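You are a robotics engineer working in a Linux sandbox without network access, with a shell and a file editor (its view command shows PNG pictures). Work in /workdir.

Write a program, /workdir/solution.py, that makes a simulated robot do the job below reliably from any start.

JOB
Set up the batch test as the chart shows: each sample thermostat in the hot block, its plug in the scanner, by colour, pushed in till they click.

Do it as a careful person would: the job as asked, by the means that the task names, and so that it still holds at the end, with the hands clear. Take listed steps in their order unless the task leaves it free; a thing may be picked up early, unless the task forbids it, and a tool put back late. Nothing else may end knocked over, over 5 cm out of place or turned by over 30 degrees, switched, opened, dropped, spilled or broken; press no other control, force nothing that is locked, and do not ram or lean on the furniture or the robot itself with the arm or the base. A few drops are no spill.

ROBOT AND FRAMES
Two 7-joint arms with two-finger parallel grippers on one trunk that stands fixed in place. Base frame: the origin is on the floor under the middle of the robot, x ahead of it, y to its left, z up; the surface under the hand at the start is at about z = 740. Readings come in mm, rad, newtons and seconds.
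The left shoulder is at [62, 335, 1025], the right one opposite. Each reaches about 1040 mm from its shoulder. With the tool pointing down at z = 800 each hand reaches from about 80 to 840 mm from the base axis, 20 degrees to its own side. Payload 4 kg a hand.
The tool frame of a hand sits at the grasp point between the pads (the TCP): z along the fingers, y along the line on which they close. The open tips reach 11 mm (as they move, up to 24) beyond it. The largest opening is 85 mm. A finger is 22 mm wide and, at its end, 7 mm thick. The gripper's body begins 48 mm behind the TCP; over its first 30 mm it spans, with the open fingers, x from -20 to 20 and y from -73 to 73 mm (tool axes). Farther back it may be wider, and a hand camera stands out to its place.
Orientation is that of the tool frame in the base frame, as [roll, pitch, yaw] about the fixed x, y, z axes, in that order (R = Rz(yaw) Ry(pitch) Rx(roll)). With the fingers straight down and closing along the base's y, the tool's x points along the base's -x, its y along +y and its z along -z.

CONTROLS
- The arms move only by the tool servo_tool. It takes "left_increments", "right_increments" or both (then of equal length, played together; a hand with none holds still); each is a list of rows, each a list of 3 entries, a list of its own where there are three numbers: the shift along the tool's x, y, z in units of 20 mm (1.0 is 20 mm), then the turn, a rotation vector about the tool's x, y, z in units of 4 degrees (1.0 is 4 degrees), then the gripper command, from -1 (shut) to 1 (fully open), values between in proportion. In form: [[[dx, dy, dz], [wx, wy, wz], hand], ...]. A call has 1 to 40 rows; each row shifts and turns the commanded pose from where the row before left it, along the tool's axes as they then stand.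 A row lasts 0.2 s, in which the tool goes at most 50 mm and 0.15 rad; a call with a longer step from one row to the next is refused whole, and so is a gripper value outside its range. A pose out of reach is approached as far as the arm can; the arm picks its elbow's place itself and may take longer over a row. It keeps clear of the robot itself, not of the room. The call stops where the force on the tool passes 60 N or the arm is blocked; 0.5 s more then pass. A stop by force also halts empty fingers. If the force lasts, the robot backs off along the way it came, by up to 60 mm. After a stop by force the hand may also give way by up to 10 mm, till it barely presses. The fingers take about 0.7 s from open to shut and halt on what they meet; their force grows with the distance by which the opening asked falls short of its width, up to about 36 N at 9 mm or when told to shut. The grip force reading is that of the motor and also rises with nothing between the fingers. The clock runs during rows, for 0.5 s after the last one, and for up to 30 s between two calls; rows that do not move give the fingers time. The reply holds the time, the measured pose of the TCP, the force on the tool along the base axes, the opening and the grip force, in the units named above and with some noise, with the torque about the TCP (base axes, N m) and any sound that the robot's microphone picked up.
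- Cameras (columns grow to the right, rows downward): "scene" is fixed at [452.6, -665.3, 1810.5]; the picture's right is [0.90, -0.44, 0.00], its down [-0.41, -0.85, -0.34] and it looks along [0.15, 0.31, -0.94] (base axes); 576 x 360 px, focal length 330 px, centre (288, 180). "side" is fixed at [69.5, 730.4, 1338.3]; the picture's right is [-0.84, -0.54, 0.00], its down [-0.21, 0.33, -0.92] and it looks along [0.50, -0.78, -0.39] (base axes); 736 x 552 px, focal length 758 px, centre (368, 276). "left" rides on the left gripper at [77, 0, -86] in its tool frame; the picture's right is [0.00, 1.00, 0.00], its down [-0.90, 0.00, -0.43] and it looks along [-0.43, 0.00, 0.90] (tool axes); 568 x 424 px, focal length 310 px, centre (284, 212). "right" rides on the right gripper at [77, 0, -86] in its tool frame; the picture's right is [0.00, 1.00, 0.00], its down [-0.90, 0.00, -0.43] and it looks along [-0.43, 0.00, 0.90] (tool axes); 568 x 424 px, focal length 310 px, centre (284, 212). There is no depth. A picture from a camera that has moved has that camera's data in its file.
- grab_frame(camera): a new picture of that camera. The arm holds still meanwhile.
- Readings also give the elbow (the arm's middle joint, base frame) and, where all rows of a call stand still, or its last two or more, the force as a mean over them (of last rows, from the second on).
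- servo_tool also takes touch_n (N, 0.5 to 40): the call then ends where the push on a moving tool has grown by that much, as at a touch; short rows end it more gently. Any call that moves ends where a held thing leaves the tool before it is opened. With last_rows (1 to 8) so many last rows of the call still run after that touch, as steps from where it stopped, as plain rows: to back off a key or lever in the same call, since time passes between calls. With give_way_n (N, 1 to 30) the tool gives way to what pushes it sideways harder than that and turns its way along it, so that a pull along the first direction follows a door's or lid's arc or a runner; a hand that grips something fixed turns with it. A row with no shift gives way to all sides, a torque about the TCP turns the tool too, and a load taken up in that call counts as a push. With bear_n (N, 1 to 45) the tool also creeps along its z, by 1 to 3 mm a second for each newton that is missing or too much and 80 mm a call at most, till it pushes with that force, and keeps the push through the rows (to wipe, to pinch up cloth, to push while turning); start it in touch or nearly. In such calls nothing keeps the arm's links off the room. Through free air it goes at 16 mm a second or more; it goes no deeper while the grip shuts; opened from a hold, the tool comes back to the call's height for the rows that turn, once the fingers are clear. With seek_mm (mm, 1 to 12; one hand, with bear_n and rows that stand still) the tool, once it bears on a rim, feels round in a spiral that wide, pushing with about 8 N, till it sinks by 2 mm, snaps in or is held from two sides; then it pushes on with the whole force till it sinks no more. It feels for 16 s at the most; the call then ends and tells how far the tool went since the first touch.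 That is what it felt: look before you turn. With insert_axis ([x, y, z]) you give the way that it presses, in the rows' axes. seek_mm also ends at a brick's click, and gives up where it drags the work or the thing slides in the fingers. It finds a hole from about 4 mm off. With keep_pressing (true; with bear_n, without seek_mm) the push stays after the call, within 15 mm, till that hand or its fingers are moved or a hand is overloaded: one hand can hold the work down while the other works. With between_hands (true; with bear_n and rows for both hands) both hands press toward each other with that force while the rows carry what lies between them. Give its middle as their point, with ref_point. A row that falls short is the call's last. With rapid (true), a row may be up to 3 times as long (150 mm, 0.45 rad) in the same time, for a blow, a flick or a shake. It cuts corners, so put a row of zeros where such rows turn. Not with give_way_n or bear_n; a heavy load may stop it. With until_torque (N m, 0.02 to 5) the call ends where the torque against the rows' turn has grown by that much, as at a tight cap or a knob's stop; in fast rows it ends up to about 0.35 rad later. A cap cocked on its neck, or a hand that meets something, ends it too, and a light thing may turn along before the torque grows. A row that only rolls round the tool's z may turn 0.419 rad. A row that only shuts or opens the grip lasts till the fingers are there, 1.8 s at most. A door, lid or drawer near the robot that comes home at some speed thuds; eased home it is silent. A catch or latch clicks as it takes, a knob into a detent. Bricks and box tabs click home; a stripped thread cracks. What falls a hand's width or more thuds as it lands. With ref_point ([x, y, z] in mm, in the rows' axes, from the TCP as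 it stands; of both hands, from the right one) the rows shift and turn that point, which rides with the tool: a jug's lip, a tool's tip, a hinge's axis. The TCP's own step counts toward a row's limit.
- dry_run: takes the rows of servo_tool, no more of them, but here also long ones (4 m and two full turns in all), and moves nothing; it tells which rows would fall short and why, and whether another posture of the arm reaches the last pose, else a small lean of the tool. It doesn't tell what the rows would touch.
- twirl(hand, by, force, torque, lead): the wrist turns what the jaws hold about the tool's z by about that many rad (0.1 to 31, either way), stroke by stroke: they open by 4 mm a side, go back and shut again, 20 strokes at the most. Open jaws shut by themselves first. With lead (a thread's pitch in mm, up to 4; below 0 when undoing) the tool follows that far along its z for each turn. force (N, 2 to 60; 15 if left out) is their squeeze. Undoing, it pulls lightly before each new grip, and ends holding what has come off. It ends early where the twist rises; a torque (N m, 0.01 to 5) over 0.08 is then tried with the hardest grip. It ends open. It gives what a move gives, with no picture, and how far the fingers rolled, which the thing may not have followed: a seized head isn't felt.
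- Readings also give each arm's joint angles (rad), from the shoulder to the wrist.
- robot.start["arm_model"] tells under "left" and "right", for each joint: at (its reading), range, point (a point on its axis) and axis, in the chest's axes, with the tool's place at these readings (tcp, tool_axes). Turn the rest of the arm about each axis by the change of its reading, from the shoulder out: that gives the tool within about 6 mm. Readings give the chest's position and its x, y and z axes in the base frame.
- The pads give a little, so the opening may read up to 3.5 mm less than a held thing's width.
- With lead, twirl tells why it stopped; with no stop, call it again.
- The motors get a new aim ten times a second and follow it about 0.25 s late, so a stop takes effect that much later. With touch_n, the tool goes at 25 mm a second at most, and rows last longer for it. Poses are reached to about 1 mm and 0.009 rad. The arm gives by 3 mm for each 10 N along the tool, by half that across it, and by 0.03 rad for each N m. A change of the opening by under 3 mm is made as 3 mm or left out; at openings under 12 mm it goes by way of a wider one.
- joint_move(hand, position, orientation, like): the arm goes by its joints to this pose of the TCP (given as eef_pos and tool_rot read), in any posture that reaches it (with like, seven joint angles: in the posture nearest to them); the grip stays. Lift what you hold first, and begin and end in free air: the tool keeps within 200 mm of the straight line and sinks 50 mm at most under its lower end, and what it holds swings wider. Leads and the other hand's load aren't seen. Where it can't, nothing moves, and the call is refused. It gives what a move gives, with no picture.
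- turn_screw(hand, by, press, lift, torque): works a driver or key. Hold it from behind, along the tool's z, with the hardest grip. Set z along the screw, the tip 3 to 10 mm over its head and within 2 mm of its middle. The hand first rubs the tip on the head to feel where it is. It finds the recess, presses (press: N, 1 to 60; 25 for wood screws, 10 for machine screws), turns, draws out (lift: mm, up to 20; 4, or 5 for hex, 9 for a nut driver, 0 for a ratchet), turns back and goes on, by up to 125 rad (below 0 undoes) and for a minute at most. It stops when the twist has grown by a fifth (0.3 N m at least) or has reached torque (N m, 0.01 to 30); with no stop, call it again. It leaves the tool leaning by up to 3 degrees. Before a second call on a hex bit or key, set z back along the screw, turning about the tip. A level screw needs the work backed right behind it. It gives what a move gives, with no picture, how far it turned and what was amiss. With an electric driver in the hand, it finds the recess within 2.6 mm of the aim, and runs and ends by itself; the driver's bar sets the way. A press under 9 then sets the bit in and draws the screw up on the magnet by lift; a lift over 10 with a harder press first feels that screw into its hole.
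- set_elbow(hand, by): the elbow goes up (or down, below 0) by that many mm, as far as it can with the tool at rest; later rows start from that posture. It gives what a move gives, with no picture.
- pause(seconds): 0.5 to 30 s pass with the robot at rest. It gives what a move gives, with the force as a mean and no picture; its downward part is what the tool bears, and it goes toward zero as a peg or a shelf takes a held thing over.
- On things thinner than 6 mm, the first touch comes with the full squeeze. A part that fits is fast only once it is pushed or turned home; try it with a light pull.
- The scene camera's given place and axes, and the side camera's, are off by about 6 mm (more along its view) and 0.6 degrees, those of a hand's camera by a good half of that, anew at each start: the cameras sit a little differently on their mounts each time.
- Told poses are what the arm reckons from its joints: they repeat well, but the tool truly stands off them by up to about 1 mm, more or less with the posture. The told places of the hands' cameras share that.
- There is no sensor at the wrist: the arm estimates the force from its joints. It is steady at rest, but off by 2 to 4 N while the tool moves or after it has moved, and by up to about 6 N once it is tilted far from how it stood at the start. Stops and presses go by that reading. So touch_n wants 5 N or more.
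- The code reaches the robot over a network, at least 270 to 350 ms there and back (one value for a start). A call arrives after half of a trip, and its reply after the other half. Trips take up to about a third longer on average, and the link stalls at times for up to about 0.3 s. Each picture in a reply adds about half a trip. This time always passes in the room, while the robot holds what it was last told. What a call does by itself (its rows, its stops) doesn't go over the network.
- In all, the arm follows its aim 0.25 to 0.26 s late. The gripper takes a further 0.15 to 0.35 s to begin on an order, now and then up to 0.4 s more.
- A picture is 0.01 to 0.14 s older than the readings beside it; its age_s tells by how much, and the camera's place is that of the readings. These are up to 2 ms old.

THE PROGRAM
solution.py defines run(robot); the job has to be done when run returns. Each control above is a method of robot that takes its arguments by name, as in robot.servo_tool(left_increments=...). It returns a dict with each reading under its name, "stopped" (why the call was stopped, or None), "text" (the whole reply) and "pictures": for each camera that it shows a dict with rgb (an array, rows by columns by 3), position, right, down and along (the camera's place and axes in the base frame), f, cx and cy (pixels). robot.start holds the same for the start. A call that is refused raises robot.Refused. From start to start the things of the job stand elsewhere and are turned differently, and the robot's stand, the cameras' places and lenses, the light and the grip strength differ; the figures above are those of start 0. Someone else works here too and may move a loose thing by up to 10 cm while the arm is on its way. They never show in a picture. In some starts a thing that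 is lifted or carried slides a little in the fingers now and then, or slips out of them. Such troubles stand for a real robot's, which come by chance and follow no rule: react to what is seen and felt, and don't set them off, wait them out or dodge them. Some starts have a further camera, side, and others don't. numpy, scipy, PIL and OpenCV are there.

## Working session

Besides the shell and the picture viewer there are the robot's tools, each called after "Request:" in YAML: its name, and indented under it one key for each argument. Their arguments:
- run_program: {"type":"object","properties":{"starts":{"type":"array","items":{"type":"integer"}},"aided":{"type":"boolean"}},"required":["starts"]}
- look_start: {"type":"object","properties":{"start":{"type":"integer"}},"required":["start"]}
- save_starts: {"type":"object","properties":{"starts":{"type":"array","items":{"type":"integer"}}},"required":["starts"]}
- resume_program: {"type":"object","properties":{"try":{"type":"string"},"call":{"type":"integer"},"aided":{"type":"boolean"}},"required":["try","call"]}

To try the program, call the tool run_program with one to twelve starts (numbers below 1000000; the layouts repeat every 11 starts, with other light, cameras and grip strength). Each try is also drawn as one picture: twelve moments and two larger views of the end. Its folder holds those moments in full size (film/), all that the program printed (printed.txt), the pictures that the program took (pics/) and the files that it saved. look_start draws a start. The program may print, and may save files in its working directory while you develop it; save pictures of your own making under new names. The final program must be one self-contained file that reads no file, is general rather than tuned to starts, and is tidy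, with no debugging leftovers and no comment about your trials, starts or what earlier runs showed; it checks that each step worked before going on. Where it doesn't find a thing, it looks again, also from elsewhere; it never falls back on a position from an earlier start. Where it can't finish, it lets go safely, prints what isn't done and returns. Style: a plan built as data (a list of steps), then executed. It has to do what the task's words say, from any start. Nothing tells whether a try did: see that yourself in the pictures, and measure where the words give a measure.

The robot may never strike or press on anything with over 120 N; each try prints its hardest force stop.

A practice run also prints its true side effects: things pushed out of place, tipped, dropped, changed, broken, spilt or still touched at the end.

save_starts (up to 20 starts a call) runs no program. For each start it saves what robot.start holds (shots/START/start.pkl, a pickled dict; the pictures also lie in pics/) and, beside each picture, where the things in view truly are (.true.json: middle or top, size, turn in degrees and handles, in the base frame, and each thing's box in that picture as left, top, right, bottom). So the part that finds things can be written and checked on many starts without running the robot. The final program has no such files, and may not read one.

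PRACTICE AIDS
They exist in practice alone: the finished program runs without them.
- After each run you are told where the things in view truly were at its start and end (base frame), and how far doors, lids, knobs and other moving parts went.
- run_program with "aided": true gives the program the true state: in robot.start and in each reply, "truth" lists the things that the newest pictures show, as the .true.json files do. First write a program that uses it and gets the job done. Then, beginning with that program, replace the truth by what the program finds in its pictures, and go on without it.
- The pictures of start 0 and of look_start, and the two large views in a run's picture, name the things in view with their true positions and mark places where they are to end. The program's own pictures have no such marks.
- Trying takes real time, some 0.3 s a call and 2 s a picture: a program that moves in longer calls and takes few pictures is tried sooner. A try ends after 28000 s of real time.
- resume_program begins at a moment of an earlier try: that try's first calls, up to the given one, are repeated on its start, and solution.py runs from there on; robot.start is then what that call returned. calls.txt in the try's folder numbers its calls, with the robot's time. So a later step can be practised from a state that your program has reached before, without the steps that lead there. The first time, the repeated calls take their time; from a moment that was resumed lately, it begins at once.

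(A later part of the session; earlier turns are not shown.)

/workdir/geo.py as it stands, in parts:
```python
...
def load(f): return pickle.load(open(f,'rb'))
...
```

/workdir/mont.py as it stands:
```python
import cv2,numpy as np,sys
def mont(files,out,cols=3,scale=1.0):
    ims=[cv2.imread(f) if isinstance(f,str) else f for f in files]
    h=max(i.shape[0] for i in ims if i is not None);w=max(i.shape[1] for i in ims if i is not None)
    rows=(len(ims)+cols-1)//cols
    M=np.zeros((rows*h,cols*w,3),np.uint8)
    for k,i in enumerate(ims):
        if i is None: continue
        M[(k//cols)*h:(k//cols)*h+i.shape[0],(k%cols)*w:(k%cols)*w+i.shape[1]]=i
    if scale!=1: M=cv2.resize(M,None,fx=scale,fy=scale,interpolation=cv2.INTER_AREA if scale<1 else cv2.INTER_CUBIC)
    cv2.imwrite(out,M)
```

Request:
run_program:
  starts: [0]

```text
start 0: the program ran to its end; ended at 98 s after 69 calls; force stops 0; side effects: none; picture: runs/006_start0/film.png
truly, at the start (base frame, mm): red test lead middle [530.0, 28.0, 741.0]; red sample thermostat middle [646.0, 3.0, 745.0], turned -113.0 degrees; red test plug middle [627.0, -37.0, 745.0], turned -113.0 degrees; orange test lead middle [685.0, -290.0, 742.0]; orange sample thermostat middle [691.0, -64.0, 745.0], turned -2.0 degrees; orange test plug middle [679.0, -515.0, 745.0], turned 178.0 degrees; yellow test lead middle [705.0, -2.0, 742.0]; yellow sample thermostat middle [819.0, 13.0, 745.0], turned -93.0 degrees; yellow test plug middle [815.0, -31.0, 745.0], turned -93.0 degrees; green test lead middle [596.0, -808.0, 742.0]; green sample thermostat middle [674.0, -718.0, 745.0], turned -51.0 degrees; green test plug middle [699.0, -754.0, 745.0], turned -52.0 degrees; blue test lead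 middle [584.0, -337.0, 742.0]; blue sample thermostat middle [569.0, -112.0, 745.0], turned 4.0 degrees; blue test plug middle [599.0, -562.0, 745.0], turned -176.0 degrees; white test lead middle [564.0, -648.0, 742.0]
truly, at the end (base frame, mm): red test lead middle [530.0, 28.0, 741.0]; red sample thermostat middle [646.0, 3.0, 745.0], turned -113.0 degrees; red test plug middle [627.0, -37.0, 745.0], turned -113.0 degrees; orange test lead middle [685.0, -290.0, 742.0]; orange sample thermostat middle [691.0, -64.0, 745.0], turned -2.0 degrees; orange test plug middle [679.0, -515.0, 745.0], turned 178.0 degrees; yellow test lead middle [705.0, -2.0, 742.0]; yellow sample thermostat middle [819.0, 13.0, 745.0], turned -93.0 degrees; yellow test plug middle [815.0, -31.0, 745.0], turned -93.0 degrees; green test lead middle [596.0, -808.0, 742.0]; green sample thermostat middle [674.0, -718.0, 745.0], turned -51.0 degrees; green test plug middle [699.0, -754.0, 745.0], turned -52.0 degrees; blue test lead middle [599.0, -350.0, 749.0]; blue sample thermostat middle [715.0, -258.0, 786.0], turned -90.0 degrees; blue test plug middle [598.0, -554.0, 745.0], turned -176.0 degrees; white test lead middle [564.0, -648.0, 742.0]
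rce on the tool changed by as much as was asked; the commanded pose now lies on the row's line, as far along as the tool got"}
   depth [ 5.5  0.2 -0.2]
 [-12, 0, 0] {} -> [686.0, -257.8, 806.6] [1.5, -0.8, 0.3] 18.0 None None 70.3 {}
off [0, 0, 2.2] [-16.9  -0.8   2.1]
 [13, 0, 0] {'touch_n': 7} -> [699.5, -258.7, 808.0] [-6.8, 0.5, -0.9] 18.0 None None 74.6 {}
   depth [ 6.  -0.1  0.7]
 [-12, 0, 0] {} -> [689.7, -258.9, 809.7] [1.3, -0.6, 0.8] 18.0 None None 76.0 {}
off [0, 0, -2.2] [-16.9  -0.3  -2.5]
 [13, 0, 0] {'touch_n': 7} -> [694.1, -258.5, 804.5] [-1.1, -0.4, 0.8] 18.0 stopped in row 7 (right hand): the force on the tool changed by as much as was asked; the commanded pose now lies on the row's line, as far along as the tool got None 80.3 {'stopped in row 7 (right hand)': "the force on the tool changed by as much as was asked; the commanded pose now lies on the row's line, as far along as the tool got"}
   depth [ 0.6  0.1 -2.8]
 [-12, 0, 0] {} -> [682.0, -258.1, 805.1] [1.5, -0.4, -0.9] 18.0 None None 81.7 {}
move right [ 689.5 -256.1  809.3] -> [689.4, -257.3, 809.5] None [1.3, 0.3, -0.9] [] 83.1
move right [ 689.5 -256.1  809.3] -> [688.9, -255.5, 809.3] None [1.6, 0.1, 0.3] [] 84.1
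 [0, 0, 0] {'bear_n': 25, 'seek_mm': 5, 'insert_axis': [-0.9659258262890682, 0.0, 0.25881904510252074]} -> [704.4, -258.7, 809.1] [-0.4, 0.4, 0.9] 18.0 stopped in row 1 (right hand): it sank and bears again, or is held from two sides; the commanded pose is now the measured one None 90.6 {'the right tool went since the first touch': [10.3, -3.1, 0.8], 'stopped in row 1 (right hand)': 'it sank and bears again, or is held from two sides; the commanded pose is now the measured one'}
948, -2.843]
right_elbow: [382.2, -191.0, 1257.9]
right joints allow a turn about the tool's z of: [0.349, -6.283]
the right tool went since the first touch: [10.3, -3.1, 0.8]
chest position: [0.2, 0.1, 1024.7]
chest axes: [[1.0, 0.0, 0.0], [0.0, 1.0, 0.0], [0.0, 0.0, 1.0]]
stopped in row 1 (right hand): it sank and bears again, or is held from two sides; the commanded pose is now the measured one
 [0, 0, 0] {} -> [704.4, -258.7, 809.1] [-0.6, 0.2, 0.8] 18.0 None None 92.0 {}
 [0, 0, 0] {} -> [704.4, -258.7, 809.2] [1.4, -0.8, 1.0] 32.0 None None 94.0 {}
 [0, 0, 0] {} -> [704.3, -258.7, 809.1] [1.4, -0.9, 0.8] 32.0 None None 95.4 {}
 [0, 0, 10] {} -> [704.5, -258.7, 818.8] [1.1, 0.6, 0.1] 32.0 None None 96.4 {}
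 [0, 0, 50] {} -> [704.4, -258.1, 869.4] [0.1, 0.4, -1.2] 32.0 None None 97.8 {}
```

```bash
cd /workdir; sed -e "s/{'stopped in row.*//" -e 's/the force on the tool changed by as much as was asked/FC/' -e "s/the commanded pose now lies on the row's line, as far along as the tool got/ONLINE/" runs/006_start0/printed.txt | cut -c1-170 | head -48;  python3 -c "
from mont import *
from geo import *
import glob
D='runs/006_start0/'
ims=[load(f)['rgb'][...,::-1] for f in sorted(glob.glob(D+'s*.pkl'))]
h=[i[170:330,200:380] for i in ims if i.shape[0]==424]
mont(h,'v/a.png',3,2.5)
"
```

```text
move left [ 330  540 1050] -> [329.3, 539.3, 1050.6] None [0.6, 1.7, 1.3] [] 5.3
 [0, 0, 0] {} -> [570.1, -126.4, 817.4] [1.6, -2.1, -0.3] 34.0 None None 10.8 {}
 [0, 0, 0] {} -> [570.1, -126.4, 817.4] [1.5, -2.3, -0.3] 34.0 None None 11.8 {}
 [0, 0.5, 0] {} -> [570.6, -125.6, 817.6] [1.6, -1.5, -0.5] 34.0 None None 12.8 {}
 [0, 0.5, 0] {} -> [570.3, -125.7, 817.2] [1.6, -1.9, -0.4] 34.0 None None 13.8 {}
 [0, 0.5, 0] {} -> [569.3, -125.2, 817.4] [1.2, -2.3, -1.5] 34.0 None None 14.8 {}
 [0, 0.5, 0] {} -> [570.2, -124.3, 817.6] [0.2, -1.6, -1.5] 34.0 None None 15.7 {}
 [0, -0.5, 0] {} -> [570.1, -124.4, 817.6] [0.3, -1.4, -1.5] 34.0 None None 16.7 {}
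 [0, -0.5, 0] {} -> [569.7, -125.4, 817.4] [0.9, -0.4, -0.4] 34.0 None None 17.7 {}
 [0, -0.5, 0] {} -> [569.7, -125.3, 817.4] [0.8, -0.4, -0.4] 34.0 None None 18.7 {}
 [0, -0.5, 0] {} -> [570.0, -126.8, 817.4] [0.2, -0.3, -0.9] 34.0 None None 19.7 {}
 [0, 0, 0.5] {} -> [569.9, -126.7, 817.4] [0.2, -0.3, -0.8] 34.0 None None 20.7 {}
 [0, 0, 0.5] {} -> [570.4, -126.5, 818.7] [0.6, -0.7, -1.1] 34.0 None None 21.7 {}
 [0, 0, 0.5] {} -> [570.3, -126.5, 818.5] [0.5, -0.8, -1.0] 34.0 None None 22.7 {}
 [0, 0, -0.5] {} -> [570.3, -126.5, 818.5] [0.4, -0.6, -1.1] 34.0 None None 23.7 {}
 [0, 0, -0.5] {} -> [569.8, -126.5, 817.3] [0.3, 0.1, -0.9] 34.0 None None 24.6 {}
 [0, 0, -0.5] {} -> [569.9, -126.5, 817.5] [0.1, 0.0, -0.7] 34.0 None None 25.6 {}
 [0, 20, 0] {} -> [569.9, -105.9, 817.4] [0.2, -0.6, -1.0] 34.0 None None 26.8 {}
 [0, -20, 0] {} -> [569.7, -125.9, 817.2] [0.4, 1.4, -0.5] 34.0 None None 27.8 {}
 [0, 0, 20] {} -> [569.6, -126.4, 837.4] [-0.2, -0.9, -1.7] 34.0 None None 28.8 {}
 [0, 0, -20] {} -> [570.2, -126.2, 817.9] [1.7, -0.6, 1.9] 34.0 None None 29.7 {}
move right [ 570.  -126.3  777.3] -> [570.1, -126.3, 776.9] None [0.7, -1.5, 0.3] [] 30.7
 [0, 0, -20] {'touch_n': 6} -> [570.0, -126.0, 765.0] [0.6, 0.8, 1.8] 34.0 stopped in row 8 (right hand): FC; ONLINE None 33.1 
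 [0, 0, 0] {} -> [570.1, -125.9, 765.0] [0.9, 1.0, 1.7] 34.0 None None 34.5 {}
 [0, 0, 1] {} -> [570.1, -126.1, 766.0] [0.5, -0.2, 0.3] 34.0 None None 35.5 {}
 [0, 0, 1] {} -> [570.0, -126.0, 767.3] [0.8, 0.6, -0.5] 34.0 None None 36.5 {}
 [0, 0, 1] {} -> [570.0, -126.1, 768.4] [0.8, 0.4, -0.7] 34.0 None None 37.5 {}
 [0, 0, 1] {} -> [570.2, -125.9, 769.4] [-0.4, 0.8, -0.5] 34.0 None None 38.4 {}
move right [ 570.  -126.3  767.3] -> [569.5, -126.8, 767.3] None [0.6, 0.9, -0.4] [] 39.4
move right [ 570.  -126.3  767.3] -> [570.1, -125.9, 767.4] None [0.4, -0.5, -0.2] [] 40.4
 [0, 0, 0] {} -> [570.0, -126.0, 767.3] [0.2, -0.7, -0.4] 18.0 None None 42.1 {}
move right [ 570.  -126.3  827.3] -> [569.2, -126.0, 827.7] None [1.5, -0.3, -0.3] [] 43.2
pin [ 705.46882568 -258.6         807.30380166]
move right [ 655.5 -258.6  827.3] -> [656.0, -258.3, 826.4] None [-0.2, -1.3, 1.1] [] 46.5
off [0, 1.2, 0] [-17.1   1.7   0.4]
 [13, 0, 0] {'touch_n': 7} -> [697.5, -258.5, 807.5] [0.9, -0.5, 1.5] 18.0 stopped in row 8 (right hand): FC; ONLINE None 51.1 
   depth [4.  0.1 0.2]
 [-12, 0, 0] {} -> [685.3, -257.4, 807.4] [0.4, 0.6, 0.4] 18.0 None None 52.5 {}
off [0, -2, 0] [-17.3  -1.8   0.3]
 [13, 0, 0] {'touch_n': 7} -> [696.5, -258.6, 807.4] [1.3, 1.9, 0.9] 18.0 stopped in row 7 (right hand): FC; ONLINE None 56.7 
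   depth [3.  0.  0.1]
 [-12, 0, 0] {} -> [682.8, -260.3, 807.4] [1.4, 0.1, 1.6] 18.0 None None 58.1 {}
off [0, 0, 1.2] [-16.8   0.1   1.2]
 [13, 0, 0] {'touch_n': 7} -> [699.0, -258.7, 807.8] [3.5, -0.9, -1.2] 18.0 stopped in row 8 (right hand): FC; ONLINE None 62.7 
   depth [ 5.5 -0.1  0.5]
 [-12, 0, 0] {} -> [686.2, -258.0, 809.2] [0.9, 0.2, 0.8] 18.0 None None 64.1 {}
off [0, 0, -1.2] [-16.6   0.4  -0.3]
 [13, 0, 0] {'touch_n': 7} -> [699.0, -258.4, 807.1] [3.2, -0.2, -0.5] 18.0 stopped in row 8 (right hand): FC; ONLINE None 68.9 
```

View /workdir/v/a.png

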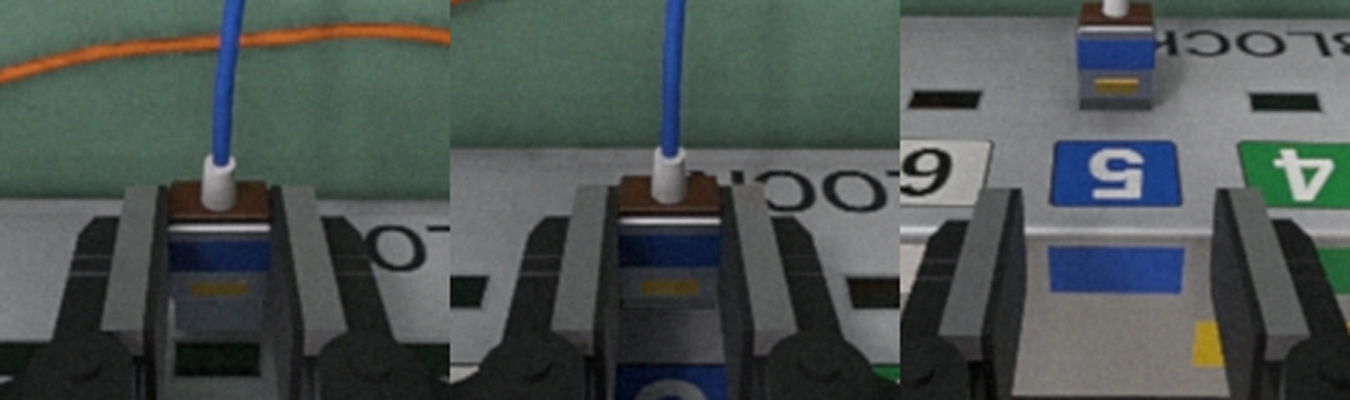

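```bash
cd /workdir && ls -la && cat src/p0_head.py && cat base.py
```

```text
total 108
drwxr-xr-x  8 agent agent  4096 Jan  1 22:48 .
drwxr-xr-x 22 root  root   4096 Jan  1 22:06 ..
-rw-r--r--  1 agent agent  2989 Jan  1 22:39 base.py
-rwxr-xr-x  1 agent agent    48 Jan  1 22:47 build.sh
-rw-r--r--  1 agent agent   372 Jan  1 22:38 cal0.pkl
-rw-r--r--  1 agent agent  1220 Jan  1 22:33 geo.py
-rw-r--r--  1 agent agent 25951 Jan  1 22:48 lib.py
-rw-r--r--  1 agent agent   591 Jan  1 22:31 mont.py
drwxr-xr-x  2 agent agent  4096 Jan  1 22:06 pics
drwxr-xr-x  6 agent agent  4096 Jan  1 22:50 runs
drwxr-xr-x 33 agent agent  4096 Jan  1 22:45 shots
-rw-r--r--  1 agent agent  5103 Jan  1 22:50 solution.py
drwxr-xr-x  2 agent agent  4096 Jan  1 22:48 src
drwxr-xr-x  3 agent agent  4096 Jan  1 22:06 start0
-rw-r--r--  1 agent agent   992 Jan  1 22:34 t1.py
-rw-r--r--  1 agent agent  3495 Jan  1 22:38 t2.py
-rw-r--r--  1 agent agent   765 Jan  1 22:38 t3.py
-rw-r--r--  1 agent agent   524 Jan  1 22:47 t4.py
-rw-r--r--  1 agent agent  2103 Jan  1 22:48 t5.py
drwxr-xr-x  2 agent agent  4096 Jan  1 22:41 v
"""Batch test set-up: six sample thermostats into the hot block, their plugs into the scanner.

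The job is a list of steps (see make_plan) that run() works through.  Lengths are in mm,
angles in rad.  A frame is a 4 x 4 matrix.  Three kinds of frame are used:
  panel  origin on the bench under the middle of a box's front, x into the box, z up
  end    origin in the middle of the front of a thermostat's or plug's body, x along its nose
  tool   the robot's own tool frame
"""
import itertools
from collections import namedtuple

import cv2
import numpy as np
from scipy import ndimage
from scipy.optimize import least_squares, minimize
from scipy.spatial.transform import Rotation

# ----------------------------------------------------------------------------- the equipment

COLOURS = ("red", "orange", "yellow", "green", "blue", "white")    # channels 1 to 6 of the chart
KINDS = ("thermostat", "plug")
HANDS = ("left", "right")

Box = namedtuple("Box", "name pitch half_width depth")
BOXES = {"thermostat": Box("hot block", 42.0, 128.0, 125.0),
         "plug": Box("scanner", 38.0, 118.0, 115.0)}
BOX_HEIGHT = 90.0
BOX_SPACING = 280.0        # the scanner stands about this far to the right of the hot block
SOCKET_HEIGHT = 45.0
LABEL_HEIGHT = 71.5
BENCH_HEIGHT = 740.0       # first guess; the calibration measures it
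BENCH_FRONT = -230.0       # the bench's front edge in a panel's frame

Shape = namedtuple("Shape", "length width height nose")
SHAPES = {"thermostat": Shape(22.0, 18.0, 10.0, 12.0), "plug": Shape(24.0, 13.0, 11.0, 10.0)}

# Chromaticity of each paint after dividing the picture by the bench's colour.
TINTS = {"red": (0.32, -0.165, -0.155), "orange": (0.28, -0.07, -0.21), "yellow": (0.2, 0.025, -0.225),
         "green": (-0.09, 0.12, -0.03), "blue": (-0.14, -0.08, 0.22), "grey": (0.02, -0.04, 0.02)}


# ----------------------------------------------------------------------------- geometry

def rot(axis, angle):
    """Rotation matrix about the x (0), y (1) or z (2) axis."""
    c, s = np.cos(angle), np.sin(angle)
    i, j = (axis + 1) % 3, (axis + 2) % 3
    matrix = np.eye(3)
    matrix[i, i], matrix[i, j], matrix[j, i], matrix[j, j] = c, -s, s, c
    return matrix


def frame(position=(0, 0, 0), rotation=np.eye(3)):
    matrix = np.eye(4)
    matrix[:3, :3], matrix[:3, 3] = rotation, position
    return matrix


def level_frame(x, y, z, yaw):
    return frame((x, y, z), rot(2, yaw))


def inverse(pose):
    return frame(-pose[:3, :3].T @ pose[:3, 3], pose[:3, :3].T)


def apply(pose, points):
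    return np.asarray(points, float) @ pose[:3, :3].T + pose[:3, 3]


def shifted(pose, offset):
    """The pose moved by an offset along the base axes."""
    return frame(pose[:3, 3] + offset, pose[:3, :3])


def yaw_of(pose):
    return np.arctan2(pose[1, 0], pose[0, 0])


def wrap(angle):
    return (angle + np.pi) % (2 * np.pi) - np.pi


def turn_between(a, b):
    """Rotation vector from pose a to pose b, in a's axes."""
    return Rotation.from_matrix(a[:3, :3].T @ b[:3, :3]).as_rotvec()


def blend(a, b, share):
    turn = Rotation.from_rotvec(turn_between(a, b) * share).as_matrix()
    return frame(a[:3, 3] + (b[:3, 3] - a[:3, 3]) * share, a[:3, :3] @ turn)


def corners(xs, ys, zs):
    return np.array(list(itertools.product(xs, ys, zs)), float)


def hand_down(yaw, tilt):
    """Fingers down and swung forward by tilt, with the camera behind them, facing yaw."""
    return rot(2, yaw) @ rot(1, -tilt) @ np.diag([-1.0, 1.0, -1.0])


def socket_frame(panel, kind, colour):
    """Where an end's frame lies once it is home."""
    return panel @ frame((0, (2.5 - COLOURS.index(colour)) * BOXES[kind].pitch, SOCKET_HEIGHT))


# ----------------------------------------------------------------------------- the gripper's shape

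CAMERA_MOUNT = np.array([77.0, 0.0, -86.0])
CAMERA_LOOK = np.array([-0.43, 0.0, 0.903])


def tip_reach(opening):
    """How far the finger tips stand beyond the TCP."""
    return np.sqrt(57.5 ** 2 - (opening / 2 - 5.7) ** 2) - 33.0


def finger_parts(opening):
    """Both fingers as convex parts; each is two rectangles (half width, y from, y to, z)."""
    gap, tip = opening / 2, tip_reach(opening)
    knuckle = 66.0 + (opening - 30.0) * 0.06
    parts = [((11, gap, gap + 7.5, tip), (11, gap, gap + 7.5, tip - 38)),
             ((8, gap + 6, gap + 12, tip - 2), (8, gap + 6, gap + 16, tip - 36)),
             ((13.5, gap + 1, gap + 20, tip - 37), (13.5, gap + 1, gap + 33, tip - 54)),
             ((19.5, gap + 1, gap + 15, tip - 42), (19.5, 6, 22, -78)),
             ((11, gap + 18, gap + 33, tip - 54), (11, knuckle - 16, knuckle, -72))]
    return [np.vstack([corners((-x, x), (side * y0, side * y1), (z,)) for x, y0, y1, z in part])
            for part in parts for side in (1, -1)]


import numpy as np, cv2, pickle
from scipy.spatial.transform import Rotation as Rot
def rpy(r): return Rot.from_euler('xyz', r).as_matrix()
def down(yaw, tilt=0.0):
    """fingers down, camera looking toward yaw; tilt>0 swings the fingers forward"""
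    R0=np.diag([-1.,1.,-1.])
    return Rot.from_euler('z',yaw).as_matrix()@Rot.from_euler('y',-tilt).as_matrix()@R0
class R:
    def __init__(s,robot):
        s.r=robot; s.last=dict(robot.start); s.g={'left':1.,'right':1.}; s.n=0
    def upd(s,d):
        s.last.update(d); return d
    def pose(s,h): return np.array(s.last[h+'_eef_pos'],float), rpy(s.last[h+'_tool_rot'])
    def rows(s,h,p,Rm,step=45,ang=0.14,g=None):
        p0,R0=s.pose(h); p=np.array(p,float)
        rv=Rot.from_matrix(R0.T@Rm).as_rotvec()
        n=int(max(1,np.ceil(np.linalg.norm(p-p0)/step),np.ceil(np.linalg.norm(rv)/ang)))
        if g is not None: s.g[h]=g
        out=[];Rc=R0
        for i in range(n):
            out.append([(Rc.T@(p-p0)/n/20).tolist(),(np.degrees(rv/n)/4).tolist(),s.g[h]])
            Rc=Rc@Rot.from_rotvec(rv/n).as_matrix()
        return out
    def move(s,h,p,Rm,step=45,g=None,**k):
        d=s.upd(s.r.servo_tool(**{h+'_increments':s.rows(h,p,Rm,step,g=g)},**k))
        print('move',h,np.round(p,1),'->',d[h+'_eef_pos'],d['stopped'],d[h+'_wrist_force'],list(d.get('pictures',{})),d['time'])
        return d
    def shot(s,c,name=None):
        d=s.upd(s.r.grab_frame(camera=c)); s.n+=1
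        p=d['pictures'][c]
        pickle.dump(dict(p,state={k:v for k,v in s.last.items() if k not in('pictures','arm_model')}),open(f'{name or "s%03d"%s.n}.pkl','wb'))
        return p
def Rz(a): c,s=np.cos(a),np.sin(a); return np.array([[c,-s,0],[s,c,0],[0,0,1.]])
def Ry(a): c,s=np.cos(a),np.sin(a); return np.array([[c,0,s],[0,1,0],[-s,0,c]])
def ik(h,p,Rm,sw):
    S=np.array([60,330 if h=='left' else -330,1024.8]);a,b=420.8,314.4
    W=np.array(p)-309.5*Rm[:,2];d=np.linalg.norm(W-S)
    if d>=a+b-1: return None
    n=(W-S)/d; l=np.cross([0,0,1],n); l/=np.linalg.norm(l); up=np.cross(n,l)
    k=(a*a-b*b+d*d)/2/d; E=S+k*n+np.sqrt(a*a-k*k)*(up*np.cos(sw)+l*np.sin(sw))
    e=(E-S)/a;f=(W-E)/b
    t1=np.arctan2(e[1],e[0]);t2=np.arccos(e[2]);R2=Rz(t1)@Ry(t2);g=R2.T@f
    t3=np.arctan2(g[1],g[0]);t4=np.arccos(g[2]);M=(R2@Rz(t3)@Ry(t4)).T@Rm@np.diag([-1,-1,1.])
    t5=np.arctan2(M[1,2],M[0,2]);t6=np.arccos(M[2,2]);t7=np.arctan2(M[2,1],-M[2,0])
    sg=np.array([-1,1,1,1,1,1,1]) if h=='left' else np.array([1,1,-1,1,-1,1,-1])
    return sg*np.array([t1,t2,t3,t4,t5,t6,t7])
def grip_pose(front,yaw,tilt,table=740,back=13):
    Rm=down(yaw,tilt); n=np.array([np.cos(yaw),np.sin(yaw),0])
    tip=np.array([front[0],front[1],table+1+11*np.sin(tilt)])-back*n
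    return tip-24.3*Rm[:,2],Rm
def brief(d,h): return {k.replace(h+'_',''):v for k,v in d.items() if k not in('text','pictures','truth') and not k.startswith(('left','right','chest')) or k in [h+x for x in('_eef_pos','_wrist_force','_opening','_grasp_force','_joint angles')]}
```

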